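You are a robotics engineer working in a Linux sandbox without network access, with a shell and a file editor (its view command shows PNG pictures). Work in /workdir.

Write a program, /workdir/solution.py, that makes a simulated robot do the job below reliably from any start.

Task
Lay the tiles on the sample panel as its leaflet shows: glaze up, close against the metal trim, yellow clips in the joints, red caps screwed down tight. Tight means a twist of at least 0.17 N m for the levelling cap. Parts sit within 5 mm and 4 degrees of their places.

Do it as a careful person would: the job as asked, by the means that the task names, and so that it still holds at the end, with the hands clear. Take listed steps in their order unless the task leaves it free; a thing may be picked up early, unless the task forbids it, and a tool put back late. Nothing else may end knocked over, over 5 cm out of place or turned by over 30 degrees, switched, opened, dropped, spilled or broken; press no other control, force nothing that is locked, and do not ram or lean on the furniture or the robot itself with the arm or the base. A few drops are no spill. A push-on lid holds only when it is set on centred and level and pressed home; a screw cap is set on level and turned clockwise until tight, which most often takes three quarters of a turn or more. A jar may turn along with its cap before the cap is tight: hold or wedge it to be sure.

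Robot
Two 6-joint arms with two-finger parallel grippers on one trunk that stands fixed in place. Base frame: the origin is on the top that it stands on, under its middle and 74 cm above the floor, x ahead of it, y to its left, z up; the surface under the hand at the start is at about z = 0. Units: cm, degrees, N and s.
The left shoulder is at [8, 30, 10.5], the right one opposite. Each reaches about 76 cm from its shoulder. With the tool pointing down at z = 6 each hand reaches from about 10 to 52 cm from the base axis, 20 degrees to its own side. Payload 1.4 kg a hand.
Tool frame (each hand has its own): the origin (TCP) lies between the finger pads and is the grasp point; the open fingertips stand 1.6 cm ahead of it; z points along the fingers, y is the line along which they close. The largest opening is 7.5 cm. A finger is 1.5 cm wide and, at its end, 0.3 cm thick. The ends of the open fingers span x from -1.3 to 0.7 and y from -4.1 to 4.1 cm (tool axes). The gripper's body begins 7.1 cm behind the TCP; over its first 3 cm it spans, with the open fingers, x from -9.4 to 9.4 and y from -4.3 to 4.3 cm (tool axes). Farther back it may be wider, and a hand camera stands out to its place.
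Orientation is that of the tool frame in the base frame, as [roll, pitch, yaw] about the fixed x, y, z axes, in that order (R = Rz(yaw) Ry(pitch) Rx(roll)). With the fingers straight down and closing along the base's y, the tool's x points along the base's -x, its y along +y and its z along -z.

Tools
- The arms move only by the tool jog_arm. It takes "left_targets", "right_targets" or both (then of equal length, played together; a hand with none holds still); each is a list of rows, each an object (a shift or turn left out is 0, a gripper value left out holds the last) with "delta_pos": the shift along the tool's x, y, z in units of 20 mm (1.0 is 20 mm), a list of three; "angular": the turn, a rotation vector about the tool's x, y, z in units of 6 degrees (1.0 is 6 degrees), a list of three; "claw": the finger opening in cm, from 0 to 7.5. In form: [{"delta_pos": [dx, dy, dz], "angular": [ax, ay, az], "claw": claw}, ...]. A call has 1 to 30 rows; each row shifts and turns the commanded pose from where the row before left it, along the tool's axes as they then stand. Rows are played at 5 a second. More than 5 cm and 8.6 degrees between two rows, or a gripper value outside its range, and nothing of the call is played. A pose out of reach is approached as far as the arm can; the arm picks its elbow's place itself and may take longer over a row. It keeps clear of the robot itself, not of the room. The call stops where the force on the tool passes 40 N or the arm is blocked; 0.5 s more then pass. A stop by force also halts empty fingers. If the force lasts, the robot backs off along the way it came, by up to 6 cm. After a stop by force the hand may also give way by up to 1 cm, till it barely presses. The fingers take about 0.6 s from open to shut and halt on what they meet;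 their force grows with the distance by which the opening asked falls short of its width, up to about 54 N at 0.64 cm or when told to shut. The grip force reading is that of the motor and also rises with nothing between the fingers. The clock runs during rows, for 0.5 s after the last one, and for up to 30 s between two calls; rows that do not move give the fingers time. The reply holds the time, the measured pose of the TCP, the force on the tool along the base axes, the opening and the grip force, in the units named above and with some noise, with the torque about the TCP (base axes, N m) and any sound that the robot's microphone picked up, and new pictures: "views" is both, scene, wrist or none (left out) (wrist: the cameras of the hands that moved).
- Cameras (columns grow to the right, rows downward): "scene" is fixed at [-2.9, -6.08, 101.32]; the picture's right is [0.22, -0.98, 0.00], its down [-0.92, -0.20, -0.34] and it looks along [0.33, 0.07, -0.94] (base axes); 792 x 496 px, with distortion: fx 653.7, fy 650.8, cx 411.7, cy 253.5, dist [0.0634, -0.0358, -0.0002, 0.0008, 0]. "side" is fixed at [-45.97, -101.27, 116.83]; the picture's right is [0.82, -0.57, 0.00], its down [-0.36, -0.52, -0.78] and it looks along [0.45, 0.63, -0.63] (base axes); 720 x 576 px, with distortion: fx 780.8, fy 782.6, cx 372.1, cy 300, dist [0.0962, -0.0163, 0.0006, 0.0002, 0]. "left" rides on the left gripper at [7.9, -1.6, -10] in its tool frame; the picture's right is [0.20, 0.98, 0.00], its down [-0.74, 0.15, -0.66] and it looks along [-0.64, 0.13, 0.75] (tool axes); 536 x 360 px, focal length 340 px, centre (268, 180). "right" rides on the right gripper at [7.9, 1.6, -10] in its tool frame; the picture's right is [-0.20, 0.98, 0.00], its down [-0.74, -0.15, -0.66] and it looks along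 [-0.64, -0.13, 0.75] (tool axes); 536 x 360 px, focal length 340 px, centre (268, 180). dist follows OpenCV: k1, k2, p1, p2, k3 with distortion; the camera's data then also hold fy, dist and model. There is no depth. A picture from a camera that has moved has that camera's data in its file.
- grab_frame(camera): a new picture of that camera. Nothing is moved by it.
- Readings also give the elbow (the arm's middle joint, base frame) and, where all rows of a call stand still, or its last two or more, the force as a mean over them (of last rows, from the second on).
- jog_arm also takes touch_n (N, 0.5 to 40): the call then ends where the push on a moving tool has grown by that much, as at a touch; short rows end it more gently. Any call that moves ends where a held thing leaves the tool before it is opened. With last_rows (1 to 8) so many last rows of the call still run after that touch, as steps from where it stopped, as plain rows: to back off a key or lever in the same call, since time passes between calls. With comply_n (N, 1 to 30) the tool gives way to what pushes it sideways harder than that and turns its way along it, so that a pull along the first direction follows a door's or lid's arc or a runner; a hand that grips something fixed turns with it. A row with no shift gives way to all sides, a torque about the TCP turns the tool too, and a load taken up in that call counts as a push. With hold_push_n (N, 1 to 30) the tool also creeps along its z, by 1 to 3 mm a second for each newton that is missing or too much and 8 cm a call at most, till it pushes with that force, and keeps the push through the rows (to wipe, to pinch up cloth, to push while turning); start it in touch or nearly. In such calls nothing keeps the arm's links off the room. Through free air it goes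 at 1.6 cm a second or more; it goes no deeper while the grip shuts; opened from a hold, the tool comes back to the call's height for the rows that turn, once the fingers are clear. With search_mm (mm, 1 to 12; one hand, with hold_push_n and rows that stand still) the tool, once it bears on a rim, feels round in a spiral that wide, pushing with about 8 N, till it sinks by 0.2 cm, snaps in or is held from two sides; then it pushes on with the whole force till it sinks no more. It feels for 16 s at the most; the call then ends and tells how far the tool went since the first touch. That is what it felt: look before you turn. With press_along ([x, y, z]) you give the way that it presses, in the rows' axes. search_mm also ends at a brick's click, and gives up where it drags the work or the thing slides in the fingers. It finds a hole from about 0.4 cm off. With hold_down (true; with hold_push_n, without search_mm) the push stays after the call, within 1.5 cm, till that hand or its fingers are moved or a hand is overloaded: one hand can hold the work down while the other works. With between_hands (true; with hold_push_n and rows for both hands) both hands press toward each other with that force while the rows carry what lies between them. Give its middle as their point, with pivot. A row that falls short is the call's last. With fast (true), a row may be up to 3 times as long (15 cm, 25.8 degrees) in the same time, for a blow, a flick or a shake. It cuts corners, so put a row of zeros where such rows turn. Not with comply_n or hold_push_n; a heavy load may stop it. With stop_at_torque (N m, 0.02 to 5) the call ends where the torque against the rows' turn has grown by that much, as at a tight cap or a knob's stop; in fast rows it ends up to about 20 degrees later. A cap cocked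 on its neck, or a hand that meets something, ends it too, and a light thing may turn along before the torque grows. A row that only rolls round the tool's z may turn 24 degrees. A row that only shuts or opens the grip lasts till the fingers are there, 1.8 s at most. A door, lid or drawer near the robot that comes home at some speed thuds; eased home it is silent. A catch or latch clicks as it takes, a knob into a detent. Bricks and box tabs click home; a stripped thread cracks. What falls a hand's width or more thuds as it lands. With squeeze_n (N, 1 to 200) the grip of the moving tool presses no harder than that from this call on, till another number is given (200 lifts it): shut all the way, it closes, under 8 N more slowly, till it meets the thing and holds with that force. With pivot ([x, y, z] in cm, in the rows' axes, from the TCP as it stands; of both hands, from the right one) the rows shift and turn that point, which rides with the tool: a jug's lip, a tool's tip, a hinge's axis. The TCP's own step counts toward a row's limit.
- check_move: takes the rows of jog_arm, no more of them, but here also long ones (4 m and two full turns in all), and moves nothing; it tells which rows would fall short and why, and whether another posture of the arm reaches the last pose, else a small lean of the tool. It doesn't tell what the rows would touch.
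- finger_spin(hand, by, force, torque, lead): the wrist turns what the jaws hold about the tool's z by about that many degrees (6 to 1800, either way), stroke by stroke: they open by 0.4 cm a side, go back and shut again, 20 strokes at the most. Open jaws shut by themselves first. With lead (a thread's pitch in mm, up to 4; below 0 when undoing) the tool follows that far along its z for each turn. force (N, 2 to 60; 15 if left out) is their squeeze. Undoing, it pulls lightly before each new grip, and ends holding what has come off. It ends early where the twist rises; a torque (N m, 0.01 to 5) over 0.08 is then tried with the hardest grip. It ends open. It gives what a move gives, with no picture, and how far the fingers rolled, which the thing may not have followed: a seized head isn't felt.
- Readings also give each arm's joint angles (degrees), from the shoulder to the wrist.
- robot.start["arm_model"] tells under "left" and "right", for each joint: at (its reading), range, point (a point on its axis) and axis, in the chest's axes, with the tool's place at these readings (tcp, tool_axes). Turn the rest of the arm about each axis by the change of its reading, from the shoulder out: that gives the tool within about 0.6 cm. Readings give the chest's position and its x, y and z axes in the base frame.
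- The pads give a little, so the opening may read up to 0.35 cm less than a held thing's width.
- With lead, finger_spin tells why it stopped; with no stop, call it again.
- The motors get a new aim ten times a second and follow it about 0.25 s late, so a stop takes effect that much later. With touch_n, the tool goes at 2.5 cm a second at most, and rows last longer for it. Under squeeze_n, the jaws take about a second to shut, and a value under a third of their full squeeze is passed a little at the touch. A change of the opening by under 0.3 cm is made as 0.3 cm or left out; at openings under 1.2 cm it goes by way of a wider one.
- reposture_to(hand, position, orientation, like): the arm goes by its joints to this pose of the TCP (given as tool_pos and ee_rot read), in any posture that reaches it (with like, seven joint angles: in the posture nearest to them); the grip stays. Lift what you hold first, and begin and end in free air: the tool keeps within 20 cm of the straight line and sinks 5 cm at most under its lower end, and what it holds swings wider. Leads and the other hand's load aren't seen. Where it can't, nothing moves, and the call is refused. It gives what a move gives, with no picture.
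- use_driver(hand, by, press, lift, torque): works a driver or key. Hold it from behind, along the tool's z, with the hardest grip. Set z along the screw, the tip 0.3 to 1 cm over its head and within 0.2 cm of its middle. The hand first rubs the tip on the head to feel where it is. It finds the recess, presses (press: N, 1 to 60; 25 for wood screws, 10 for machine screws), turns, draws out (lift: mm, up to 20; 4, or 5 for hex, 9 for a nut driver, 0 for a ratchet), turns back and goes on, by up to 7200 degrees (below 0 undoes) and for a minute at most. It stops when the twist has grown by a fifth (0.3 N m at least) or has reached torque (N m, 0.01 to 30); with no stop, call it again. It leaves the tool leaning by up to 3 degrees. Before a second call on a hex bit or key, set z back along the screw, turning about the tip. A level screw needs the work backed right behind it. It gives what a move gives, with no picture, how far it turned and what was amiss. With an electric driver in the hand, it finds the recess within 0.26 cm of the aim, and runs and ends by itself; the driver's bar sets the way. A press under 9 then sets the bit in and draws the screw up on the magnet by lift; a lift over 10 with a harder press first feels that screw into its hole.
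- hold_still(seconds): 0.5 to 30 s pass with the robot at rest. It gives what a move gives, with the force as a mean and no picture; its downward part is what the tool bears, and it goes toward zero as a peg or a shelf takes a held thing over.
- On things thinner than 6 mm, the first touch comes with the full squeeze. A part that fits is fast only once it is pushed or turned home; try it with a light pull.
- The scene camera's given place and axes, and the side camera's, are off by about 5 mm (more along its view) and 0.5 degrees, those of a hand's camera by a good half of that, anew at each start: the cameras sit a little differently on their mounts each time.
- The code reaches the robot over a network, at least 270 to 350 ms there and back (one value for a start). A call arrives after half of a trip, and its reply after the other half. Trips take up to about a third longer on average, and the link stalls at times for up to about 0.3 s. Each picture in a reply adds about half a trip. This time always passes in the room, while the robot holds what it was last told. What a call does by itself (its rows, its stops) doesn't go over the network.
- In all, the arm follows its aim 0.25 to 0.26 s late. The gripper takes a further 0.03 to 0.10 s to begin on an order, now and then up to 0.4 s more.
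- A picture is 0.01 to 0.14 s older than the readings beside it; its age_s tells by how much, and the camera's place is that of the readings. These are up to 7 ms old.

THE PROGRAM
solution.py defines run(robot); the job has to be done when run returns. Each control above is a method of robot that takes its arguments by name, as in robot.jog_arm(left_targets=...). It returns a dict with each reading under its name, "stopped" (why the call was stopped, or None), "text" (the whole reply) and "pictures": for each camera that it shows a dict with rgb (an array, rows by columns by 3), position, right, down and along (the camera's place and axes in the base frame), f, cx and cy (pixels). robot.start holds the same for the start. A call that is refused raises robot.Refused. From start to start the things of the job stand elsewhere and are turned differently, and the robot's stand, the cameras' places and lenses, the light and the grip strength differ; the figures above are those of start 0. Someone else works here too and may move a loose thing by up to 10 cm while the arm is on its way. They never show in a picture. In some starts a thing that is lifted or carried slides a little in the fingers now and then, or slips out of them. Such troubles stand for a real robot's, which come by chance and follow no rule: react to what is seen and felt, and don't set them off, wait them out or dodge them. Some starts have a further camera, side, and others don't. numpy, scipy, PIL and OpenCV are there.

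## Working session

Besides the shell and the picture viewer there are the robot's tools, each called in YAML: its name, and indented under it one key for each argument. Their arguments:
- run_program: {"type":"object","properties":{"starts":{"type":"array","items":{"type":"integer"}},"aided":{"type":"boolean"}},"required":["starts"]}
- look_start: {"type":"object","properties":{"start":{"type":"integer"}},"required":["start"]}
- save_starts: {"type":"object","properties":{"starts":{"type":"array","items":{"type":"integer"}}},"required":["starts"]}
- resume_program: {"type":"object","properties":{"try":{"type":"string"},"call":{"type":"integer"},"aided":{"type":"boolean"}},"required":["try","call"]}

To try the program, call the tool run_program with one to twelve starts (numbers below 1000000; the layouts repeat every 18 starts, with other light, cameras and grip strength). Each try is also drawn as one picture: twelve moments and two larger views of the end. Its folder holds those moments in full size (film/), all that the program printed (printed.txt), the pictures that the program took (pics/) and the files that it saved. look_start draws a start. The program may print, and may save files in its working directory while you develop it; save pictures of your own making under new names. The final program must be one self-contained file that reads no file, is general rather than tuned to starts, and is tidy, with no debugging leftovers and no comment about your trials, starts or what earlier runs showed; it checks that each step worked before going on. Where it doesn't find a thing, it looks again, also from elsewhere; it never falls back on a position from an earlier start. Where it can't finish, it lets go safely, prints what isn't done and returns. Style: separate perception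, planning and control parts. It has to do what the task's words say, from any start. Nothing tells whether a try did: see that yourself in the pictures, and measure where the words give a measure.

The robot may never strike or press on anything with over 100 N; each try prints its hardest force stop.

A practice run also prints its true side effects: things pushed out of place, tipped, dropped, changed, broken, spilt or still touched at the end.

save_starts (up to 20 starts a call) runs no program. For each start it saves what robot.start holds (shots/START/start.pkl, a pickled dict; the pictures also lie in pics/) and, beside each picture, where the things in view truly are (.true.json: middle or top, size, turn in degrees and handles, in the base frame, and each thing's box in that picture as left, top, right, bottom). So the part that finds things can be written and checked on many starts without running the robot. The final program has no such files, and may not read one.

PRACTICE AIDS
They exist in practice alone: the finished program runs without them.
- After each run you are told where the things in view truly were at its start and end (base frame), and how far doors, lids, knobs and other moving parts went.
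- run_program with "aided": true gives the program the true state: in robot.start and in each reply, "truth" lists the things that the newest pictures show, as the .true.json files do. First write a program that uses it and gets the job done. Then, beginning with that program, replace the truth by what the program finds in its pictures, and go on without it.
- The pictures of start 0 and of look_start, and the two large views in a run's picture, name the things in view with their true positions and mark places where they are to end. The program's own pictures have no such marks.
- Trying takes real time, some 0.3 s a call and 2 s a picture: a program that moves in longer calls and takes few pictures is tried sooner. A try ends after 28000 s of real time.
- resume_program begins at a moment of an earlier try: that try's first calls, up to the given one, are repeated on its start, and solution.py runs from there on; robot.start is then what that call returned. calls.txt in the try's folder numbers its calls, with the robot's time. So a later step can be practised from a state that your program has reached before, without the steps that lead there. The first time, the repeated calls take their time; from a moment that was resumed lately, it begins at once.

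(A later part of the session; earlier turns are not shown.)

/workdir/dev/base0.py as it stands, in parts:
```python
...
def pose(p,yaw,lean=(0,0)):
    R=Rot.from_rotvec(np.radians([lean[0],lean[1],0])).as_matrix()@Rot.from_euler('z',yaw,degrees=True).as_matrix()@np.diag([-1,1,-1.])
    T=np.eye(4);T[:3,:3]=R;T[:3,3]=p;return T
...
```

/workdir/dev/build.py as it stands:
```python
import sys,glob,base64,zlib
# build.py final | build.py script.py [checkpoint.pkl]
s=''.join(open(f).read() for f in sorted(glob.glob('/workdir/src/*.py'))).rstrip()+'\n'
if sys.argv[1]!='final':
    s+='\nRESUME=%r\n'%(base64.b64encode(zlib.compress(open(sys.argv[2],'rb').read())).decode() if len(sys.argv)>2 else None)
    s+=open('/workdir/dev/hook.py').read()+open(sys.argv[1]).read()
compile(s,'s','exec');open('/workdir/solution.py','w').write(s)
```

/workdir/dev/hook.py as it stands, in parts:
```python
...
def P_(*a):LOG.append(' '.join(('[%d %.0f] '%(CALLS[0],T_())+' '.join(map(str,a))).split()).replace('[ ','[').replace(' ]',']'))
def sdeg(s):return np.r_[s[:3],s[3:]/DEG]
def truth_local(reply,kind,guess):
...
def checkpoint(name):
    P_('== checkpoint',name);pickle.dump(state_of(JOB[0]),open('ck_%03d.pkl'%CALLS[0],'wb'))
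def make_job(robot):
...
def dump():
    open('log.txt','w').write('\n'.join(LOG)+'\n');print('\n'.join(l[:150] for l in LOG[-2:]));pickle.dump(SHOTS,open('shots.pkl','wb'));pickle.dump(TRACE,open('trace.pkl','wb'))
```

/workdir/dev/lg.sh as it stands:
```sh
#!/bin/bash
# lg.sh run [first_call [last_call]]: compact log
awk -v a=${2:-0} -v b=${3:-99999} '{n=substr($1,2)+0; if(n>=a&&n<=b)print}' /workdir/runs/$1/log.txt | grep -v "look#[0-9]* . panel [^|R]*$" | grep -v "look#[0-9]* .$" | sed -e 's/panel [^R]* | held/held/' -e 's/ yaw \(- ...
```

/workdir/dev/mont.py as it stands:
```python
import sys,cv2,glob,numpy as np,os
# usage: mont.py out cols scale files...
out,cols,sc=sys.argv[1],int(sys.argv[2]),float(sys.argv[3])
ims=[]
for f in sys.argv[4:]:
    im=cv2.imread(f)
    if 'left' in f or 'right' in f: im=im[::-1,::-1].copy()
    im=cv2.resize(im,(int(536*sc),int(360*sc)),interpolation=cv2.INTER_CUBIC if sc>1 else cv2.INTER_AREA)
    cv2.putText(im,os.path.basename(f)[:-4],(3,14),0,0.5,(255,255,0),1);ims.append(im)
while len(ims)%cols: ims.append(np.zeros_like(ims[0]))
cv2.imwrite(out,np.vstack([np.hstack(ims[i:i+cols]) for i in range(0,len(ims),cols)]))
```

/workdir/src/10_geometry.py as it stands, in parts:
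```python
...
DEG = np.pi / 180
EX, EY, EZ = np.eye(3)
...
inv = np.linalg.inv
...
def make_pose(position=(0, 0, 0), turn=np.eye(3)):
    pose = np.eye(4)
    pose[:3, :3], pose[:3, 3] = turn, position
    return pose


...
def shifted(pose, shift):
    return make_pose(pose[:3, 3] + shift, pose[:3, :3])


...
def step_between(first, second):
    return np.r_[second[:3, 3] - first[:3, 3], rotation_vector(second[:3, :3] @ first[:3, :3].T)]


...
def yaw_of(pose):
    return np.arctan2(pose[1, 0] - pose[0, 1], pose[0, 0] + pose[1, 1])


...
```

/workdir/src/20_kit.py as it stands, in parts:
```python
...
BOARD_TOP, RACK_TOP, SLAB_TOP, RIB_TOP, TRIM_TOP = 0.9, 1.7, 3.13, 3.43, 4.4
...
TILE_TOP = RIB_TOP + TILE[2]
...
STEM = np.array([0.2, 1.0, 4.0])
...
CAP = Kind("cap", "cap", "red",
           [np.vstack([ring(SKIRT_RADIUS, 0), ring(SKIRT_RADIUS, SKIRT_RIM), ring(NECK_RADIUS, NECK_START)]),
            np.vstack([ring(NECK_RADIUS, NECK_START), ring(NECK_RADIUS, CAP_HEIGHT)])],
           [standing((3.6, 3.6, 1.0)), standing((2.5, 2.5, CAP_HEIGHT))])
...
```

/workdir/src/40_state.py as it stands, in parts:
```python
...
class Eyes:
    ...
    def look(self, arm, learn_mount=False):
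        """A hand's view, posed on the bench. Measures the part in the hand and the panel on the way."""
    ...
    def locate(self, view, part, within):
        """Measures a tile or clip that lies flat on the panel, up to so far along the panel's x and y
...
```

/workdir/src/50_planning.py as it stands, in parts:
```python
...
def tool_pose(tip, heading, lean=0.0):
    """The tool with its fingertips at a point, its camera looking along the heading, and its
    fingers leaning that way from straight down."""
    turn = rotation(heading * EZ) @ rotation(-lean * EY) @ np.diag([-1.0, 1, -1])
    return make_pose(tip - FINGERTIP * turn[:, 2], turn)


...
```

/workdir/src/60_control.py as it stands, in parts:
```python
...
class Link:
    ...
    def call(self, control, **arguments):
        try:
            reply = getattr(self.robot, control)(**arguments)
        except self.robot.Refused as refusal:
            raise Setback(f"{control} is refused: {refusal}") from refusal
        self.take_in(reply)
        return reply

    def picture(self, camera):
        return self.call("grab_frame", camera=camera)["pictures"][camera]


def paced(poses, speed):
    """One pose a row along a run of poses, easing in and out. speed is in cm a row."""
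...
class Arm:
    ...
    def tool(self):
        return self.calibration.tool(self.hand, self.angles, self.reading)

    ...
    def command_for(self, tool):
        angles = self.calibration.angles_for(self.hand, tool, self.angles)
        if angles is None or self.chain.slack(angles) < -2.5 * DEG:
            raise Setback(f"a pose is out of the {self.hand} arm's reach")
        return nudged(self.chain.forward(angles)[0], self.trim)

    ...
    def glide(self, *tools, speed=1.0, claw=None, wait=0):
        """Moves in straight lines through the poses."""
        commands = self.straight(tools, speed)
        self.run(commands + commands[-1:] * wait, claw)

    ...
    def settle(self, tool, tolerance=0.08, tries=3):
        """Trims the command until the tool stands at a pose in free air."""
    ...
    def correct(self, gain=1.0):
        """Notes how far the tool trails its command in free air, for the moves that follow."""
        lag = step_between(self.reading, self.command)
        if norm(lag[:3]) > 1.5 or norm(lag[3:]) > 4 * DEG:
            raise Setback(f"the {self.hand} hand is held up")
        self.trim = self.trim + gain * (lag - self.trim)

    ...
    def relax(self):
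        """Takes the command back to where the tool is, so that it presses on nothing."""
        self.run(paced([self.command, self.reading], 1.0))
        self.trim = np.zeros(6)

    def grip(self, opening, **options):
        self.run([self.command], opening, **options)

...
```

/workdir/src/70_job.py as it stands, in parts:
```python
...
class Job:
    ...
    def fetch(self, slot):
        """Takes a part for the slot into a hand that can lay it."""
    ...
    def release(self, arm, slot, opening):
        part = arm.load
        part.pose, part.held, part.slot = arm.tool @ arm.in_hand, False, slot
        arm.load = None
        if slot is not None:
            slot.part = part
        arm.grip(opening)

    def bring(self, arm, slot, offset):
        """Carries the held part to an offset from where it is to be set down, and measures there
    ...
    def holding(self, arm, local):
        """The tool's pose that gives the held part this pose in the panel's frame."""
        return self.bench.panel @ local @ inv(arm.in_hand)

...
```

```bash
cd /workdir; cat > dev/x2.py <<'E'
def st(arm,tag):
    r=arm.link.readings;h=arm.hand
    P_(tag,'cap at',(inv(JOB[0].bench.panel)@arm.tool@arm.in_hand)[:3,3],'lag',sdeg(step_between(arm.reading,arm.command)),'F',r[h+'_ft_force'],'T',r[h+'_torque'],'w',r[h+'_grip_width'])
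def run(robot):
    job=make_job(robot)
    try:
        slot=job.slots[10];clip=job.slots[2].part
        arm=job.fetch(slot);checkpoint('cap in hand')
        up=(SLAB_TOP+STEM[2]-TILE_TOP)*EZ
        local=job.bring(arm,slot,up+np.array([0,-3,0.8]))
        view=job.eyes.look(arm);job.eyes.locate(view,clip,(0.4,0.4))
        local[:2,3]=(inv(job.bench.panel)@clip.pose)[:2,3]
        arm.correct();t=job.holding(arm,shifted(local,up+0.5*EZ));arm.glide(t,speed=0.5);arm.settle(t);st(arm,'over')
        job.link.picture('left');checkpoint('over')
        for d in (0.2,0.6,1.0,1.5,2.0,2.5,3.0):
            arm.glide(shifted(t,-(0.5+d)*EZ),speed=0.3,wait=1);st(arm,'down %.1f'%d)
            if step_between(arm.command,arm.reading)[2]-(-arm.trim[2])>0.6:break
        job.eyes.look(arm);checkpoint('down')
        arm.relax();job.release(arm,slot,3.6);arm.glide(arm.tool,wait=2)
        job.link.picture('left');P_(truth_local(job.link.last,CAP,slot.part.pose));checkpoint('released')
    except Exception:P_(traceback.format_exc())
    dump()
E
python dev/build.py dev/x2.py runs/016_start0/ck_221.pkl
```

```text
(no output)
```

resume_program:
  try: "016_start0"
  call: 221
  aided: true

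```text
start 0: the program ran to its end; ended at 506 s after 35 calls; force stops 0; side effects: none; picture: runs/017_start0/film.png
truly, at the start (base frame, cm): tile sample panel middle [38.5, 9.5, 2.7], turned -90.0 degrees; green brick tile middle [46.0, 37.0, 2.2], turned -90.0 degrees; white brick tile middle [46.0, -18.0, 2.2], turned -90.0 degrees; white brick tile middle [37.8, -18.0, 2.2], turned -90.0 degrees; green brick tile middle [37.8, 37.0, 2.2], turned -90.0 degrees; green brick tile middle [29.6, 37.0, 2.2], turned -90.0 degrees; white brick tile middle [29.6, -18.0, 2.2], turned -90.0 degrees; levelling clip middle [19.6, 35.0, 2.9], turned 61.0 degrees; levelling clip middle [23.0, 27.5, 2.9], turned -90.0 degrees; levelling clip middle [24.2, 22.5, 2.9], turned -28.0 degrees; levelling clip middle [17.9, 17.9, 2.5], turned 113.0 degrees; levelling cap middle [18.3, 5.3, 2.1], turned -112.0 degrees; levelling cap middle [18.7, -2.3, 2.2], turned -138.0 degrees; levelling cap middle [23.0, -8.5, 2.4], turned -90.0 degrees; levelling cap middle [11.9, -15.2, 1.5], turned 164.0 degrees; tile sample kit board middle [34.5, 9.5, 0.9], turned -90.0 degrees
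truly, at the end (base frame, cm): tile sample panel middle [38.5, 9.5, 2.7], turned -90.0 degrees; green brick tile middle [46.0, 37.0, 2.2], turned -90.0 degrees; white brick tile middle [44.5, 2.0, 3.9], turned -90.0 degrees; white brick tile middle [37.8, -18.0, 2.2], turned -90.0 degrees; green brick tile middle [39.3, 1.7, 3.9], turned 90.0 degrees; green brick tile middle [44.5, 17.2, 3.9], turned 90.0 degrees; white brick tile middle [39.3, 17.2, 3.9], turned -89.0 degrees; levelling clip middle [41.9, 4.9, 5.1], turned -90.0 degrees; levelling clip middle [23.0, 27.5, 2.9], turned -90.0 degrees; levelling clip middle [41.9, 20.1, 5.1], turned -90.0 degrees; levelling clip middle [17.9, 17.9, 2.5], turned 113.0 degrees; levelling cap middle [41.9, 20.1, 6.7], turned -113.0 degrees; levelling cap middle [18.7, -2.3, 2.2], turned -138.0 degrees; levelling cap middle [23.0, -8.5, 2.4], turned -90.0 degrees; levelling cap middle [11.9, -15.2, 1.5], turned 164.0 degrees; tile sample kit board middle [34.5, 9.5, 0.9], turned -90.0 degrees
truly, parts that move: brown mailer right inner wall turns from 90 (shut) to 0 (open) degrees: 0 at the start, 0 to 0 on the way, 0 at the end
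[256 505] est-true [-0.05 0.25 0.01] true [-5.2 -4.7 6.7] yaw -113 tilt 0
[256 505] == checkpoint released
```

```bash
cd /workdir; dev/lg.sh 017_start0; ls runs/017_start0/pics/*.png | tail -5
```

```text
[223 439] detect cap [19.22 5.8 0.74] tilt 20 est-true [0.02 0.03 0.05] true [-28.8 -19.5 2.1] yaw -111 tilt 20
[226 451] detect cap [19.77 -1.77 0.98] tilt 27 est-true [0. 0.05 0.12] true [-28.4 -27.1 2.2] yaw -138 tilt 27
[228 454] detect cap [19.85 -1.75 0.84] tilt 26 est-true [0.07 0.1 -0.01] true [-28.4 -27.1 2.2] yaw -138 tilt 27
[228 454] detect cap [23.48 -7.96 0.9] tilt 0 est-true [0.05 0.08 0.] true [-24.1 -33.3 2.4] -90
[230 458] detect cap [12.43 -14.73 0.] tilt 0 est-true [0.09 0.03 0.] true [-35.2 -40. 1.5] 164
[230 458] detect cap [23.49 -7.96 0.89] tilt 0 est-true [0.07 0.07 -0.01] true [-24.1 -33.3 2.4] -90
[233 472] measure cap True 93/106 d [-0.05 0.03 0.1 -0.67 0.06 0.1] est-true [-0.02 0.07 0.15] true [-28.8 -19.5 2.1] yaw -111 tilt 20
[237 479] == checkpoint cap in hand
[239 482] look#5 l held 65/79 d [-0.08 0.03 0.24 -0.44 3.02 0.03] est-true [0.02 -0.1 -0.14] true [-5.4 -7.9 9.6] yaw -114 tilt 1
[240 482] look#6 l held 61/79 d [-0.01 0. 0.03 0.07 0.47 -0.] est-true [0.03 -0.13 -0.17] true [-5.4 -7.9 9.6] yaw -114 tilt 1
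[240 482] locate clip sd [inf inf] 8/10 d [0.03 -0.01] est-true [0.06 -0.04 0.03] true [-5.2 -4.6 5.1] -90 ERR [0.01 -0.03] -0.0
[243 488] over cap at [-5.17 -4.65 7.59] lag [0.28 -0.04 0.41 -0.04 -0.36 0.05] F [-0.6, 0.0, -0.9] T [-0.01, -0.02, 0.0] w 2.53
[244 488] == checkpoint over
[245 491] down 0.2 cap at [-5.16 -4.65 7.09] lag [0.27 -0.04 0.21 -0.04 -0.36 0.05] F [-0.4, -0.2, 0.5] T [0.01, 0.04, 0.0] w 2.53
[246 492] down 0.6 cap at [-5.1 -4.72 6.79] lag [0.22 0.03 0.11 0.02 -0.14 0.13] F [1.7, -0.3, 0.2] T [0.01, 0.03, -0.01] w 2.53
[247 494] down 1.0 cap at [-5.15 -4.63 6.34] lag [0.26 -0.06 0.16 -0.04 -0.36 0.05] F [0.7, -0.7, -0.1] T [0.0, 0.0, 0.01] w 2.53
[248 496] down 1.5 cap at [-5.09 -4.65 5.87] lag [0.2 -0.04 0.13 0.04 -0.24 0.04] F [-0.9, 0.5, 1.3] T [0.0, 0.01, 0.0] w 2.53
[249 497] down 2.0 cap at [-5.08 -4.75 5.46] lag [0.2 0.06 0.04 0.09 -0.02 0.12] F [2.1, -0.5, 0.8] T [-0.02, 0.01, -0.05] w 2.53
[250 499] down 2.5 cap at [-5.22 -4.59 5.02] lag [0.33 -0.1 -0.02 -0.04 -0.36 0.05] F [0.1, -0.5, 3.2] T [0.08, 0.08, -0.01] w 2.53
[251 500] down 3.0 cap at [-5.22 -4.58 4.99] lag [0.33 -0.11 -0.49 -0.04 -0.36 0.05] F [0.4, -0.4, 4.1] T [0.06, 0.14, 0.0] w 2.53
[252 500] look#7 l held 73/80 d [0.03 -0. -0.1 0.37 -1.96 0.01] est-true [0.03 -0.07 -0.05] true [-5.2 -4.4 6.7] yaw -114 tilt 4
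[252 500] == checkpoint down
[252 500] relax lag [0.33 -0.11 -0.49 -0.04 -0.36 0.05] F [0.4, -0.4, 4.1] load at [-5.17 -4.52 5.15]
[256 505] est-true [-0.05 0.25 0.01] true [-5.2 -4.7 6.7] -113
[256 505] == checkpoint released
runs/017_start0/pics/284_left.png
runs/017_start0/pics/285_left.png
runs/017_start0/pics/289_left.png
runs/017_start0/pics/297_left.png
runs/017_start0/pics/302_left.png
```

```bash
cd /workdir; python dev/mont.py dev/m.png 2 1.2 runs/017_start0/pics/{285,289,297,302}_left.png
```

```text
(no output)
```

View /workdir/dev/m.png

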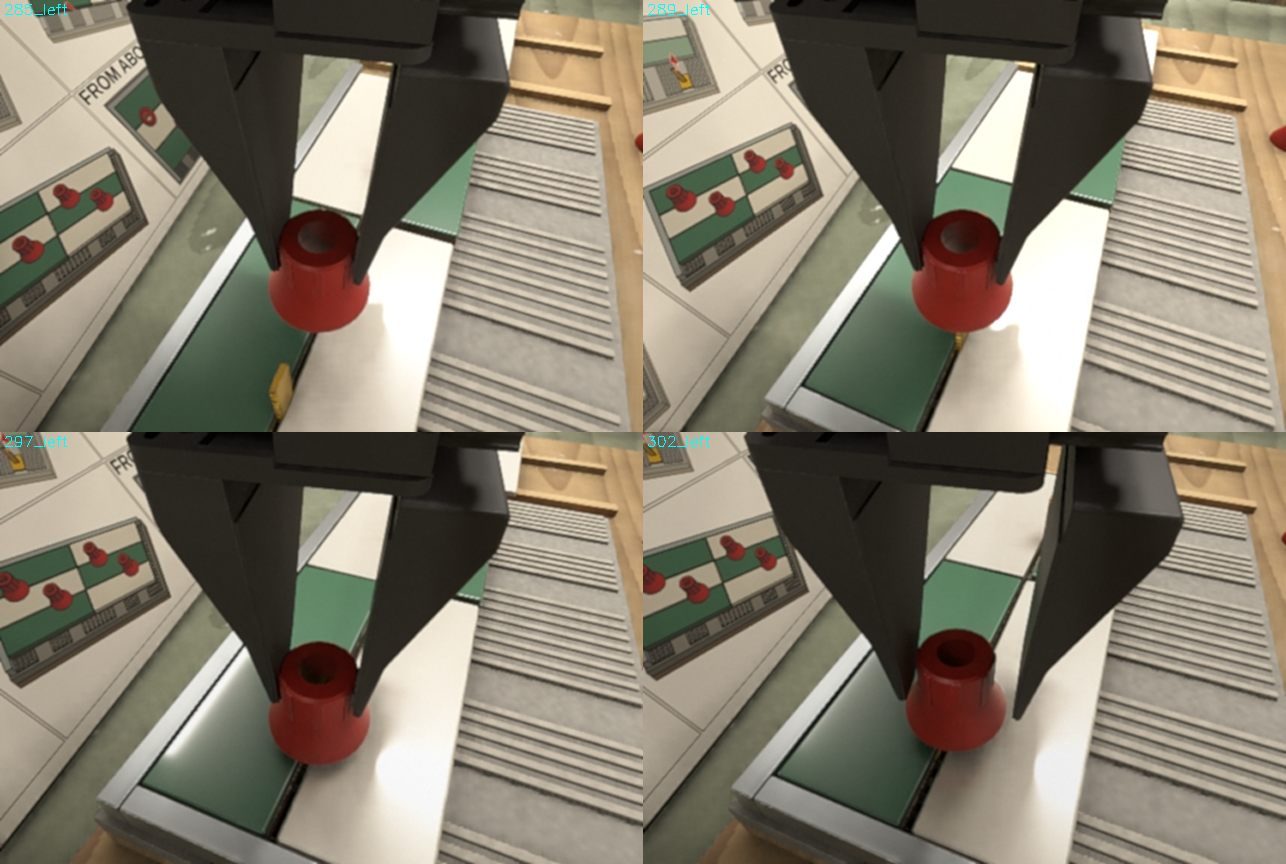

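```bash
cd /workdir; cat > dev/x3.py <<'E'
def st(arm,tag):
    r=arm.link.readings;h=arm.hand
    P_(tag,'z %.2f'%arm.tool[2,3],'lag',sdeg(step_between(arm.reading,arm.command)),'F',r[h+'_ft_force'],'T',r[h+'_torque'])
def run(robot):
    job=make_job(robot)
    try:
        slot=job.slots[10];clip=job.slots[2].part;arm=job.arms['left'];cap=slot.part
        c=np.r_[clip.pose[:2,3],5.2];done=False
        for stroke in range(8):
            tip=c+1.7*EZ
            T=lambda h,dz=0:tool_pose(tip+dz*EZ,h*DEG,0)
            h0=yaw_of(arm.tool@inv(tool_pose(tip,0)))/DEG
            arm.glide(*[T(h) for h in np.linspace(h0,70,12)],claw=4.2);arm.correct();arm.settle(T(70))
            job.link.picture('left');s=truth_local(job.link.last,CAP,make_pose(c));P_('stroke',stroke,s)
            arm.grip(0.0);st(arm,'grip')
            for h in np.arange(55,-96,-15):
                arm.glide(T(h,-0.1-(70-h)/360*0.3),wait=1)
                tz=arm.link.readings['left_torque'][2]
                if h%30==10 or abs(tz)>0.08:st(arm,'h %d'%h)
                if abs(tz)>0.25:done=True;break
            c[2]=arm.tool[2,3]-1.5-1.7+0.1
            arm.relax();arm.grip(4.2)
            if done:break
        job.link.picture('left');P_('end',truth_local(job.link.last,CAP,make_pose(c)));checkpoint('end')
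    except Exception:P_(traceback.format_exc())
    dump()
E
python dev/build.py dev/x3.py runs/017_start0/ck_256.pkl
```

```text
(no output)
```

resume_program:
  try: "017_start0"
  call: 256
  aided: true

```text
start 0: the program ran to its end; ended at 807 s after 157 calls; force stops 0; side effects: splash cap0 is still touched; picture: runs/018_start0/film.png
truly, at the start (base frame, cm): tile sample panel middle [38.5, 9.5, 2.7], turned -90.0 degrees; green brick tile middle [46.0, 37.0, 2.2], turned -90.0 degrees; white brick tile middle [46.0, -18.0, 2.2], turned -90.0 degrees; white brick tile middle [37.8, -18.0, 2.2], turned -90.0 degrees; green brick tile middle [37.8, 37.0, 2.2], turned -90.0 degrees; green brick tile middle [29.6, 37.0, 2.2], turned -90.0 degrees; white brick tile middle [29.6, -18.0, 2.2], turned -90.0 degrees; levelling clip middle [19.6, 35.0, 2.9], turned 61.0 degrees; levelling clip middle [23.0, 27.5, 2.9], turned -90.0 degrees; levelling clip middle [24.2, 22.5, 2.9], turned -28.0 degrees; levelling clip middle [17.9, 17.9, 2.5], turned 113.0 degrees; levelling cap middle [18.3, 5.3, 2.1], turned -112.0 degrees; levelling cap middle [18.7, -2.3, 2.2], turned -138.0 degrees; levelling cap middle [23.0, -8.5, 2.4], turned -90.0 degrees; levelling cap middle [11.9, -15.2, 1.5], turned 164.0 degrees; tile sample kit board middle [34.5, 9.5, 0.9], turned -90.0 degrees
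truly, at the end (base frame, cm): tile sample panel middle [38.5, 9.5, 2.7], turned -90.0 degrees; green brick tile middle [46.0, 37.0, 2.2], turned -90.0 degrees; white brick tile middle [44.5, 2.0, 3.9], turned -90.0 degrees; white brick tile middle [37.8, -18.0, 2.2], turned -90.0 degrees; green brick tile middle [39.3, 1.7, 3.9], turned 90.0 degrees; green brick tile middle [44.5, 17.2, 3.9], turned 90.0 degrees; white brick tile middle [39.0, 17.2, 3.9], turned -88.0 degrees; levelling clip middle [41.9, 4.9, 5.1], turned -90.0 degrees; levelling clip middle [23.0, 27.5, 2.9], turned -90.0 degrees; levelling clip middle [41.5, 20.2, 5.1], turned -89.0 degrees; levelling clip middle [17.8, 17.9, 2.5], turned 112.0 degrees; levelling cap middle [41.5, 20.2, 6.0], turned 159.0 degrees; levelling cap middle [18.7, -2.3, 2.2], turned -139.0 degrees; levelling cap middle [23.0, -8.5, 2.4], turned -90.0 degrees; levelling cap middle [11.9, -15.2, 1.5], turned 164.0 degrees; tile sample kit board middle [34.5, 9.5, 0.9], turned -90.0 degrees
[413 807] end est-true [0.43 -0.03 1.61] true [-5.6 -4.6 6.] yaw 159 tilt 1
[413 807] == checkpoint end
```

```bash
cd /workdir; dev/lg.sh 018_start0 | grep -v relax | head -70
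```

```text
[261 516] stroke 0 est-true [0.03 0.07 0.] true [-5.2 -4.7 6.7] -113
[262 518] grip z 8.38 lag [0.36 -0.02 0.34 0.26 -0.42 0.2] F [-1.2, 0.5, 0.6] T [-0.05, -0.02, -0.01]
[264 522] h 40 z 8.39 lag [0.37 -0.03 0.2 0.45 -0.54 -0.77] F [-1.2, 0.0, -0.6] T [-0.02, 0.0, 0.06]
[266 525] h 10 z 8.38 lag [0.39 0.02 0.19 0.45 -0.58 -0.75] F [-2.1, 0.5, -0.4] T [-0.01, 0.03, 0.03]
[267 527] h -5 z 8.40 lag [0.38 -0.05 0.15 0.55 -0.38 -0.85] F [0.4, -0.8, -0.3] T [0.03, 0.05, 0.09]
[268 529] h -20 z 8.38 lag [0.4 0.05 0.16 0.57 -0.5 -0.55] F [-0.2, -1.0, -0.8] T [0.01, 0.03, 0.04]
[270 533] h -50 z 8.37 lag [0.42 0.07 0.15 0.55 -0.48 -0.58] F [1.4, -1.3, 1.6] T [-0.05, 0.04, 0.05]
[272 536] h -80 z 8.34 lag [0.44 0.07 0.16 0.36 -0.75 -0.61] F [0.4, -0.3, 2.2] T [-0.04, 0.02, 0.05]
[281 555] stroke 1 est-true [0.03 -0.03 0.25] true [-5.2 -4.6 6.5] 84
[282 556] grip z 8.64 lag [0.24 0.06 0.05 0.36 0.08 0.3] F [-0.5, 0.4, 1.1] T [-0.02, -0.02, 0.01]
[284 560] h 40 z 8.60 lag [0.32 0.12 -0.05 0.72 -0.02 -0.58] F [-0.1, 0.8, -0.1] T [-0.04, -0.04, 0.04]
[286 564] h 10 z 8.60 lag [0.4 0.13 -0.07 0.91 0.16 -0.24] F [-2.1, 0.3, -0.2] T [-0.02, -0.02, 0.04]
[288 567] h -20 z 8.60 lag [0.38 0.12 -0.09 0.6 -0.19 -0.35] F [1.0, -0.2, 1.0] T [-0.06, 0.03, 0.08]
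[290 571] h -50 z 8.59 lag [0.4 0.05 -0.09 0.59 -0.45 -0.27] F [0.9, -0.6, 1.3] T [-0.04, 0.06, 0.03]
[292 575] h -80 z 8.54 lag [0.4 0.03 -0.07 0.28 -0.34 -0.51] F [0.9, 0.3, 3.0] T [-0.06, 0.11, 0.06]
[301 593] stroke 2 est-true [0.03 -0.03 0.54] true [-5.2 -4.6 6.4] -78
[302 595] grip z 8.75 lag [0.3 0.05 0.18 0.48 0.02 0.5] F [-0.8, -0.4, 0.5] T [0.01, 0.02, 0.03]
[304 598] h 40 z 8.74 lag [0.37 0.14 0.06 0.89 -0.11 -0.47] F [-0.6, -1.2, -0.5] T [0.0, -0.02, 0.06]
[306 602] h 10 z 8.74 lag [0.43 0.16 0.04 0.78 0.06 -0.34] F [-0.6, -0.6, 0.0] T [-0.06, -0.02, 0.05]
[308 606] h -20 z 8.75 lag [0.43 0.13 -0. 0.85 -0.19 -0.34] F [-0.1, -0.9, 1.3] T [-0.01, 0.04, 0.03]
[310 609] h -50 z 8.73 lag [0.42 0.16 -0. 0.69 -0.46 -0.37] F [1.2, -1.5, 1.2] T [-0.06, 0.04, 0.05]
[312 613] h -80 z 8.74 lag [0.45 0.13 -0.03 0.43 -0.28 -0.51] F [0.5, 0.0, 2.5] T [-0.06, 0.08, 0.05]
[321 631] stroke 3 est-true [0.03 -0.03 0.82] true [-5.2 -4.6 6.3] 118
[322 633] grip z 9.02 lag [0.27 0.04 0.02 0.33 0.15 0.36] F [0.1, 0.8, 0.4] T [-0.01, -0.05, -0.02]
[324 637] h 40 z 8.96 lag [0.4 0.12 -0.05 0.73 0.2 -0.21] F [-0.5, -0.8, 0.0] T [-0.05, -0.03, 0.01]
[326 640] h 10 z 8.93 lag [0.45 0.11 -0.05 0.92 0.06 -0.57] F [-1.5, -0.3, 0.8] T [-0.01, 0.01, 0.03]
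[328 644] h -20 z 8.98 lag [0.47 0.14 -0.12 0.79 -0.09 -0.18] F [1.5, -0.2, 0.7] T [-0.06, 0.09, 0.05]
[330 648] h -50 z 8.98 lag [0.46 0.1 -0.14 0.45 -0.21 -0.32] F [0.7, 0.7, 1.3] T [-0.07, 0.1, 0.02]
[332 652] h -80 z 8.95 lag [0.46 -0.02 -0.13 0.47 -0.3 -0.15] F [0.2, 0.4, 3.0] T [-0.08, 0.1, 0.02]
[340 668] stroke 4 est-true [0.03 -0.03 1.24] true [-5.2 -4.6 6.1] -43
[341 670] grip z 9.13 lag [0.4 0.1 0.29 0.19 -0.21 0.51] F [-0.7, -0.4, -0.1] T [-0.01, -0.01, -0.04]
[343 674] h 40 z 9.09 lag [0.48 0.08 0.19 0.9 -0.45 -0.05] F [-1.2, -0.4, 0.5] T [-0.02, -0.01, 0.02]
[345 678] h 10 z 9.09 lag [0.55 0.13 0.17 0.75 -0.47 -0.22] F [-0.1, -0.1, -0.2] T [-0.05, -0.01, 0.03]
[347 681] h -20 z 9.08 lag [0.59 0.14 0.16 0.49 -0.6 -0.43] F [-3.2, 0.3, 0.5] T [-0.05, 0.0, 0.05]
[349 685] h -50 z 9.09 lag [0.54 0.05 0.12 0.56 -0.65 -0.15] F [0.5, -0.4, 1.8] T [-0.04, 0.07, 0.06]
[351 688] h -80 z 9.08 lag [0.58 -0.02 0.11 0.33 -0.51 -0.29] F [-0.1, 0.3, 0.2] T [0.0, 0.04, 0.02]
[360 707] stroke 5 est-true [0.03 -0.03 1.43] true [-5.2 -4.6 6.] 155
[361 709] grip z 9.21 lag [0.24 0.1 0.2 0.19 0.22 0.43] F [0.2, -0.6, 0.1] T [0.01, 0.02, -0.02]
[363 713] h 40 z 9.19 lag [0.24 -0.12 0.09 0.2 0.5 -0.24] F [-0.9, 0.3, -0.1] T [0.0, 0.0, 0.03]
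[365 717] h 10 z 9.15 lag [0.32 -0.11 0.11 0.3 0.3 -0.22] F [0.7, 0.0, -0.2] T [-0.07, 0.02, 0.03]
[367 720] h -20 z 9.18 lag [0.31 -0.03 0.06 0.14 0.35 -0.14] F [-0.8, 0.7, 0.8] T [0.02, -0.01, 0.02]
[369 724] h -50 z 9.20 lag [0.3 -0.02 0.01 0.21 0.21 -0.06] F [1.6, -1.7, 2.2] T [-0.01, 0.01, -0.02]
[371 728] h -80 z 9.18 lag [0.32 -0.02 0.01 0.14 0.01 0.02] F [-0.1, -0.9, 2.2] T [0.01, 0.01, 0.0]
[379 745] stroke 6 est-true [0.03 -0.03 1.58] true [-5.2 -4.6 6.] 156
[380 747] grip z 9.27 lag [0.38 0.08 0.15 0.14 0.31 0.15] F [-0.5, -0.9, 0.0] T [-0.02, 0.0, 0.01]
[382 750] h 40 z 9.22 lag [0.28 -0.13 0.07 0.27 0.52 -0.32] F [-0.8, 0.2, -1.4] T [-0.02, 0.01, 0.04]
[384 754] h 10 z 9.15 lag [0.29 -0.02 0.11 0.23 0.22 -0.01] F [-0.6, -0.5, 0.2] T [0.0, 0.01, 0.04]
[386 758] h -20 z 9.20 lag [0.3 -0.06 0.04 0.28 0.38 -0.12] F [0.2, -0.1, 1.0] T [0.02, -0.01, 0.0]
[388 762] h -50 z 9.18 lag [0.31 0.05 0.03 0.14 0.09 -0.14] F [-2.3, 0.2, 0.9] T [-0.01, 0.02, 0.01]
[390 765] h -80 z 9.17 lag [0.27 -0.04 0.03 0.18 0.36 -0.37] F [0.9, 0.4, 1.6] T [0.0, 0.0, 0.01]
[398 782] stroke 7 est-true [0.03 -0.03 1.58] true [-5.2 -4.6 6.] 157
[399 784] grip z 9.35 lag [0.42 0.01 0.25 0.38 0.11 0.33] F [0.7, 0.7, 0.0] T [0.01, 0.01, 0.0]
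[401 788] h 40 z 9.32 lag [0.37 -0.02 0.15 0.26 0.24 -0.14] F [-1.8, -0.3, -0.9] T [-0.01, -0.03, -0.03]
[403 792] h 10 z 9.33 lag [0.28 -0.05 0.11 0.25 0.45 -0.22] F [-1.2, -0.6, 0.5] T [0.03, 0.02, -0.03]
[405 795] h -20 z 9.26 lag [0.31 -0.06 0.16 0.29 0.15 -0.13] F [-0.5, -0.3, 0.2] T [-0.02, 0.0, 0.01]
[407 799] h -50 z 9.21 lag [0.18 0.07 0.18 0.21 0.17 -0.17] F [0.8, 0.4, 1.0] T [0.02, 0.0, 0.03]
[409 802] h -80 z 9.21 lag [0.26 -0.01 0.16 0.07 0.26 0.] F [0.8, -0.3, 1.7] T [0.02, 0.02, 0.01]
[413 807] end est-true [0.43 -0.03 1.61] true [-5.6 -4.6 6.] yaw 159 tilt 1
[413 807] == checkpoint end
```

```bash
cd /workdir; cat > dev/x3.py <<'E'
def st(arm,tag):
    r=arm.link.readings;h=arm.hand
    P_(tag,'z %.2f'%arm.tool[2,3],'lag',sdeg(step_between(arm.reading,arm.command)),'F',r[h+'_ft_force'],'T',r[h+'_torque'])
def run(robot):
    job=make_job(robot)
    try:
        slot=job.slots[10];clip=job.slots[2].part;arm=job.arms['left'];cap=slot.part
        c=np.r_[clip.pose[:2,3],5.2];done=False
        for stroke in range(8):
            tip=c+1.6*EZ
            T=lambda h,dz=0:tool_pose(tip+dz*EZ,h*DEG,0)
            h0=yaw_of(arm.tool@inv(tool_pose(tip,0)))/DEG
            arm.glide(*[T(h) for h in np.linspace(h0,70,12)],claw=4.2);arm.correct();arm.settle(T(70))
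            job.link.picture('left');s=truth_local(job.link.last,CAP,make_pose(c));P_('stroke',stroke,s)
            if stroke==6:checkpoint('six')
            arm.grip(0.0)
            if stroke<6:
                arm.glide(*[T(h,-(70-h)/360*0.3) for h in np.arange(55,-96,-15)]);st(arm,'end')
            else:
              for h in np.arange(66,-96,-4):
                arm.glide(T(h,-(70-h)/360*0.3),wait=1)
                tz=arm.link.readings['left_torque'][2]
                if h%16==2 or abs(tz)>0.08:st(arm,'h %d'%h)
                if abs(tz)>0.4:done=True;break
            c[2]=max(4.33,c[2]-165/360*0.3)
            arm.relax();arm.grip(4.2)
            if done:break
        job.link.picture('left');P_('end',truth_local(job.link.last,CAP,make_pose(c)));checkpoint('end')
    except Exception:P_(traceback.format_exc())
    dump()
E
python dev/build.py dev/x3.py runs/017_start0/ck_256.pkl
```

```text
(no output)
```

resume_program:
  try: "017_start0"
  call: 256
  aided: true

```text
start 0: the program ran to its end; ended at 744 s after 110 calls; force stops 0; side effects: none; picture: runs/019_start0/film.png
truly, at the start (base frame, cm): tile sample panel middle [38.5, 9.5, 2.7], turned -90.0 degrees; green brick tile middle [46.0, 37.0, 2.2], turned -90.0 degrees; white brick tile middle [46.0, -18.0, 2.2], turned -90.0 degrees; white brick tile middle [37.8, -18.0, 2.2], turned -90.0 degrees; green brick tile middle [37.8, 37.0, 2.2], turned -90.0 degrees; green brick tile middle [29.6, 37.0, 2.2], turned -90.0 degrees; white brick tile middle [29.6, -18.0, 2.2], turned -90.0 degrees; levelling clip middle [19.6, 35.0, 2.9], turned 61.0 degrees; levelling clip middle [23.0, 27.5, 2.9], turned -90.0 degrees; levelling clip middle [24.2, 22.5,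 2.9], turned -28.0 degrees; levelling clip middle [17.9, 17.9, 2.5], turned 113.0 degrees; levelling cap middle [18.3, 5.3, 2.1], turned -112.0 degrees; levelling cap middle [18.7, -2.3, 2.2], turned -138.0 degrees; levelling cap middle [23.0, -8.5, 2.4], turned -90.0 degrees; levelling cap middle [11.9, -15.2, 1.5], turned 164.0 degrees; tile sample kit board middle [34.5, 9.5, 0.9], turned -90.0 degrees
truly, at the end (base frame, cm): tile sample panel middle [38.5, 9.5, 2.7], turned -90.0 degrees; green brick tile middle [46.0, 37.0, 2.2], turned -90.0 degrees; white brick tile middle [44.5, 2.0, 3.9], turned -90.0 degrees; white brick tile middle [37.8, -18.0, 2.2], turned -90.0 degrees; green brick tile middle [39.3, 1.7, 3.9], turned 90.0 degrees; green brick tile middle [44.5, 17.2, 3.9], turned 90.0 degrees; white brick tile middle [39.2, 17.2, 3.9], turned -89.0 degrees; levelling clip middle [41.9, 4.9, 5.1], turned -90.0 degrees; levelling clip middle [23.0, 27.5, 2.9], turned -90.0 degrees; levelling clip middle [41.9, 20.2, 5.1], turned -93.0 degrees; levelling clip middle [17.8, 17.9, 2.5], turned 112.0 degrees; levelling cap middle [41.9, 20.2, 5.8], turned -137.0 degrees; levelling cap middle [18.7, -2.3, 2.2], turned -139.0 degrees; levelling cap middle [23.0, -8.5, 2.4], turned -90.0 degrees; levelling cap middle [11.9, -15.2, 1.5], turned 164.0 degrees; tile sample kit board middle [34.5, 9.5, 0.9], turned -90.0 degrees
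[366 743] end est-true [0.03 -0.03 0.03] true [-5.2 -4.6 5.8] yaw -137 tilt 0
[366 743] == checkpoint end
```

```bash
cd /workdir; dev/lg.sh 019_start0 | grep -v relax | head -60
```

```text
[260 515] stroke 0 est-true [0.03 0.07 0.] true [-5.2 -4.7 6.7] -113
[263 527] end z 8.32 lag [0.39 0. 0.04 0.43 -0.55 -0.64] F [1.0, -1.2, 1.0] T [0.02, 0.06, 0.04]
[271 544] stroke 1 est-true [0.03 -0.03 0.06] true [-5.2 -4.6 6.5] 84
[274 556] end z 8.26 lag [0.4 -0.01 0.01 0.32 -0.61 -0.75] F [0.5, -0.9, 0.6] T [-0.02, 0.01, 0.01]
[281 571] stroke 2 est-true [0.03 -0.03 0.02] true [-5.2 -4.6 6.4] -76
[284 583] end z 8.10 lag [0.46 -0.06 0.13 0.28 -0.61 -0.82] F [0.1, 0.4, 0.6] T [-0.03, 0.03, 0.04]
[292 599] stroke 3 est-true [0.03 -0.03 -0.01] true [-5.2 -4.6 6.3] 121
[295 611] end z 8.01 lag [0.45 0.09 -0.09 0.33 -0.05 -0.36] F [0.2, -1.5, 2.4] T [-0.07, 0.11, 0.03]
[303 628] stroke 4 est-true [0.03 -0.03 0.05] true [-5.2 -4.6 6.1] -41
[306 640] end z 7.92 lag [0.55 -0.01 -0.04 0.54 -0.33 -0.54] F [0.6, -0.1, 2.9] T [-0.01, 0.07, 0.09]
[314 656] stroke 5 est-true [0.03 -0.03 0.01] true [-5.2 -4.6 6.] 157
[317 669] end z 7.54 lag [0.49 0.02 -0.11 0.39 0.21 -0.57] F [-0.3, -0.1, 2.2] T [-0.01, 0.03, 0.03]
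[324 684] stroke 6 est-true [0.03 -0.03 -0.03] true [-5.2 -4.6 5.9] -5
[324 684] == checkpoint six
[326 687] h 66 z 7.57 lag [0.49 0.04 0.1 0.26 -0.02 -0.31] F [-0.4, -0.8, 0.0] T [-0.03, -0.03, 0.03]
[330 693] h 50 z 7.54 lag [0.52 0.1 0.11 0.55 -0.06 -0.4] F [-0.7, 0.6, 0.3] T [0.05, 0.02, 0.03]
[334 699] h 34 z 7.57 lag [0.53 0.09 0.07 0.52 0.03 -0.59] F [-0.5, -0.2, 0.1] T [0.01, -0.02, 0.05]
[338 704] h 18 z 7.54 lag [0.54 0.07 0.08 0.72 0.11 -0.77] F [-0.9, 0.2, 0.2] T [0.03, 0.03, 0.03]
[342 710] h 2 z 7.55 lag [0.55 0.09 0.06 0.49 0.18 -0.77] F [0.1, 0.2, -0.4] T [-0.05, 0.02, 0.03]
[346 716] h -14 z 7.56 lag [0.58 0.05 0.04 0.49 0.03 -0.57] F [-0.3, -0.4, 0.9] T [-0.01, 0.01, 0.04]
[350 722] h -30 z 7.59 lag [0.53 0.03 -0. 0.6 0.04 -0.47] F [1.6, 0.1, 2.7] T [-0.05, 0.04, 0.07]
[354 727] h -46 z 7.60 lag [0.54 0.03 -0.02 0.65 -0.03 -1.08] F [0.2, 0.4, -0.5] T [0.09, 0.05, 0.0]
[355 729] h -50 z 7.55 lag [0.58 0.02 0.03 0.59 -0.02 -1.39] F [-1.5, 1.0, -0.4] T [0.05, 0.1, 0.1]
[356 730] h -54 z 7.57 lag [0.53 0.03 0. 0.52 -0.14 -1.89] F [-0.7, 1.0, 0.5] T [-0.12, -0.14, 0.12]
[357 732] h -58 z 7.58 lag [0.55 0.03 -0.01 0.52 0.17 -2.2] F [0.1, -0.2, 1.8] T [-0.17, 0.09, 0.2]
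[358 733] h -62 z 7.57 lag [0.57 0.03 0. 0.53 -0.01 -2.9] F [-0.2, -0.2, 1.1] T [0.08, -0.14, 0.21]
[359 735] h -66 z 7.58 lag [0.57 0.04 -0.01 0.42 -0.01 -3.21] F [-1.1, -0.7, 1.7] T [-0.01, -0.15, 0.33]
[360 736] h -70 z 7.57 lag [0.56 0.06 -0.01 0.66 0.26 -3.22] F [0.0, -0.3, 2.7] T [-0.05, -0.04, 0.35]
[361 738] h -74 z 7.58 lag [0.51 0.13 -0.03 0.78 0.34 -2.52] F [0.4, -0.6, 2.7] T [-0.03, 0.04, 0.3]
[362 739] h -78 z 7.58 lag [0.5 0.17 -0.03 0.85 0.28 -2.92] F [-1.3, -0.3, 0.8] T [0.04, -0.1, 0.29]
[363 740] h -82 z 7.58 lag [0.51 0.25 -0.04 0.99 0.44 -3.53] F [-0.5, -0.3, 2.4] T [-0.04, 0.14, 0.58]
[366 743] end est-true [0.03 -0.03 0.03] true [-5.2 -4.6 5.8] -137
[366 743] == checkpoint end
```

```bash
cd /workdir; cat > dev/x3.py <<'E'
def st(arm,tag):
    r=arm.link.readings;h=arm.hand
    rep=arm.link.call('hold_still',seconds=1.0);arm.link.picture(h);th=arm.link.last['truth']
    th=th.get('things') if isinstance(th,dict) else th
    y=[(t['name'].split()[-1][:3],t['yaw']) for t in th if 'panel' in t['name'] or ('lev' in t['name'] and t['centre'][0]>40 and t['centre'][1]>15)]
    P_(tag,'lag %.1f'%(step_between(arm.reading,arm.command)[5]/DEG),'T',rep[h+'_torque'],'w',rep[h+'_grip_width'],y,[l for l in rep['text'].split('\n') if 'ound' in l])
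    return th
def run(robot):
    job=make_job(robot)
    try:
        slot=job.slots[10];clip=job.slots[2].part;arm=job.arms['left'];cap=slot.part
        c=np.r_[clip.pose[:2,3],4.38];tip=c+1.6*EZ
        T=lambda h,dz=0:tool_pose(tip+dz*EZ,h*DEG,0)
        arm.grip(0.0)
        arm.run(paced([arm.command]+[arm.command_for(T(h,-0.05)) for h in np.linspace(60,-34,10)],1.0))
        for h in np.arange(-38,-104,-4):
            arm.glide(T(h,-0.05));th=st(arm,'h %d'%h)
        P_([t for t in th if 'cap' in t['name']][:1])
        arm.relax();st(arm,'relaxed');arm.grip(4.2);st(arm,'open')
        arm.run(paced([arm.command]+[arm.command_for(T(h,-0.05)) for h in np.linspace(-90,0,10)],1.0))
        r=job.link.call('finger_spin',hand='left',by=90,force=40,torque=0.25,lead=3.0);P_([l for l in r['text'].split('\n') if not l.startswith(('left_','right_','time','chest'))]);st(arm,'spun')
        r=job.link.call('finger_spin',hand='left',by=90,force=60,torque=1.0,lead=3.0);P_([l for l in r['text'].split('\n') if not l.startswith(('left_','right_','time','chest'))]);st(arm,'spun')
    except Exception:P_(traceback.format_exc())
    dump()
E
python dev/build.py dev/x3.py runs/019_start0/ck_324.pkl
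```

```text
(no output)
```

resume_program:
  try: "019_start0"
  call: 324
  aided: true

```text
start 0: the program ran to its end; ended at 787 s after 66 calls; force stops 0; side effects: none; picture: runs/020_start0/film.png
truly, at the start (base frame, cm): tile sample panel middle [38.5, 9.5, 2.7], turned -90.0 degrees; green brick tile middle [46.0, 37.0, 2.2], turned -90.0 degrees; white brick tile middle [46.0, -18.0, 2.2], turned -90.0 degrees; white brick tile middle [37.8, -18.0, 2.2], turned -90.0 degrees; green brick tile middle [37.8, 37.0, 2.2], turned -90.0 degrees; green brick tile middle [29.6, 37.0, 2.2], turned -90.0 degrees; white brick tile middle [29.6, -18.0, 2.2], turned -90.0 degrees; levelling clip middle [19.6, 35.0, 2.9], turned 61.0 degrees; levelling clip middle [23.0, 27.5, 2.9], turned -90.0 degrees; levelling clip middle [24.2, 22.5, 2.9], turned -28.0 degrees; levelling clip middle [17.9, 17.9, 2.5], turned 113.0 degrees; levelling cap middle [18.3, 5.3, 2.1], turned -112.0 degrees; levelling cap middle [18.7, -2.3, 2.2], turned -138.0 degrees; levelling cap middle [23.0, -8.5, 2.4], turned -90.0 degrees; levelling cap middle [11.9, -15.2, 1.5], turned 164.0 degrees; tile sample kit board middle [34.5, 9.5, 0.9], turned -90.0 degrees
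truly, at the end (base frame, cm): tile sample panel middle [38.6, 9.6, 2.7], turned -90.0 degrees; green brick tile middle [46.0, 37.0, 2.2], turned -90.0 degrees; white brick tile middle [44.5, 2.0, 3.9], turned -91.0 degrees; white brick tile middle [37.8, -18.0, 2.2], turned -90.0 degrees; green brick tile middle [39.3, 1.7, 3.9], turned 90.0 degrees; green brick tile middle [44.3, 17.1, 3.9], turned 89.0 degrees; white brick tile middle [39.1, 17.2, 3.9], turned -89.0 degrees; levelling clip middle [41.9, 4.9, 5.1], turned -90.0 degrees; levelling clip middle [23.0, 27.5, 2.9], turned -90.0 degrees; levelling clip middle [41.7, 20.2, 5.1], turned -94.0 degrees; levelling clip middle [17.8, 17.9, 2.5], turned 112.0 degrees; levelling cap middle [41.7, 20.2, 5.8], turned -155.0 degrees; levelling cap middle [18.7, -2.3, 2.2], turned -139.0 degrees; levelling cap middle [23.0, -8.5, 2.4], turned -90.0 degrees; levelling cap middle [11.9, -15.2, 1.5], turned 164.0 degrees; tile sample kit board middle [34.5, 9.5, 0.9], turned -90.0 degrees
[388 785] ['fingers rolled: 90.0', 'strokes: 2']
[390 787] spun lag 92.9 T [-0.04, 0.01, 0.02] w 4.07 [('pan', -90.0), ('cli', -94.0), ('cap', -155.0)] []
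```

```bash
cd /workdir; W=500 dev/lg.sh 020_start0 | head -60
```

```text
[329 693] h -38 lag -0.8 T [-0.11, -0.03, -0.01] w 2.58 [('pan', -90.0), ('cli', -93.0), ('cap', -109.0)] []
[332 696] h -42 lag -1.0 T [0.02, -0.12, 0.06] w 2.58 [('pan', -90.0), ('cli', -93.0), ('cap', -113.0)] []
[335 700] h -46 lag -1.0 T [0.02, 0.15, 0.06] w 2.58 [('pan', -90.0), ('cli', -93.0), ('cap', -117.0)] []
[338 703] h -50 lag -1.3 T [-0.01, -0.08, 0.06] w 2.58 [('pan', -90.0), ('cli', -93.0), ('cap', -121.0)] []
[341 707] h -54 lag -1.9 T [0.01, -0.08, 0.1] w 2.58 [('pan', -90.0), ('cli', -94.0), ('cap', -124.0)] []
[344 710] h -58 lag -2.0 T [0.21, -0.04, 0.16] w 2.58 [('pan', -90.0), ('cli', -94.0), ('cap', -128.0)] []
[347 714] h -62 lag -2.5 T [0.03, -0.03, 0.24] w 2.58 [('pan', -90.0), ('cli', -94.0), ('cap', -131.0)] []
[350 718] h -66 lag -2.8 T [-0.01, -0.12, 0.26] w 2.58 [('pan', -90.0), ('cli', -94.0), ('cap', -134.0)] []
[353 721] h -70 lag -3.3 T [0.06, -0.16, 0.35] w 2.58 [('pan', -90.0), ('cli', -94.0), ('cap', -137.0)] []
[356 725] h -74 lag -2.7 T [0.01, -0.07, 0.22] w 2.53 [('pan', -90.0), ('cli', -94.0), ('cap', -137.0)] []
[359 728] h -78 lag -2.9 T [0.04, -0.14, 0.3] w 2.53 [('pan', -90.0), ('cli', -94.0), ('cap', -137.0)] []
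[362 732] h -82 lag -3.1 T [-0.06, -0.03, 0.36] w 2.51 [('pan', -90.0), ('cli', -94.0), ('cap', -138.0)] []
[365 735] h -86 lag -3.9 T [-0.04, -0.1, 0.41] w 2.51 [('pan', -90.0), ('cli', -94.0), ('cap', -141.0)] []
[368 739] h -90 lag -4.3 T [-0.05, -0.2, 0.47] w 2.51 [('pan', -90.0), ('cli', -94.0), ('cap', -144.0)] []
[371 742] h -94 lag -4.4 T [-0.04, -0.21, 0.54] w 2.51 [('pan', -90.0), ('cli', -94.0), ('cap', -147.0)] []
[374 746] h -98 lag -5.0 T [-0.16, -0.23, 0.6] w 2.53 [('pan', -90.0), ('cli', -94.0), ('cap', -148.0)] []
[377 749] h -102 lag -5.1 T [-0.16, -0.12, 0.64] w 2.53 [('pan', -90.0), ('cli', -95.0), ('cap', -150.0)] []
[377 749] [{'name': 'levelling cap', 'centre': [41.9, 20.2, 5.8], 'size': [3.7, 3.7, 3.0], 'yaw': -150.0, 'tilt': 0, 'foot_top_z': [4.3, 7.3]}]
[377 749] relax lag [0.53 0.17 0.05 1.28 0.17 -5.14] F [-0.7, -0.6, 2.8] load at [-5.23 -4.88 4.3]
[380 753] relaxed lag -0.3 T [0.0, 0.21, 0.15] w 2.53 [('pan', -90.0), ('cli', -94.0), ('cap', -150.0)] []
[383 757] open lag -0.2 T [0.0, -0.01, -0.04] w 4.23 [('pan', -90.0), ('cli', -93.0), ('cap', -149.0)] []
[385 774] STOP the twist at the wrist rose to the torque asked for
[385 774] ['fingers rolled: 0.0', 'strokes: 2', 'stopped: the twist at the wrist rose to the torque asked for']
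[387 775] spun lag 3.3 T [-0.01, -0.03, 0.04] w 3.98 [('pan', -90.0), ('cli', -92.0), ('cap', -147.0)] []
[388 785] ['fingers rolled: 90.0', 'strokes: 2']
[390 787] spun lag 92.9 T [-0.04, 0.01, 0.02] w 4.07 [('pan', -90.0), ('cli', -94.0), ('cap', -155.0)] []
```

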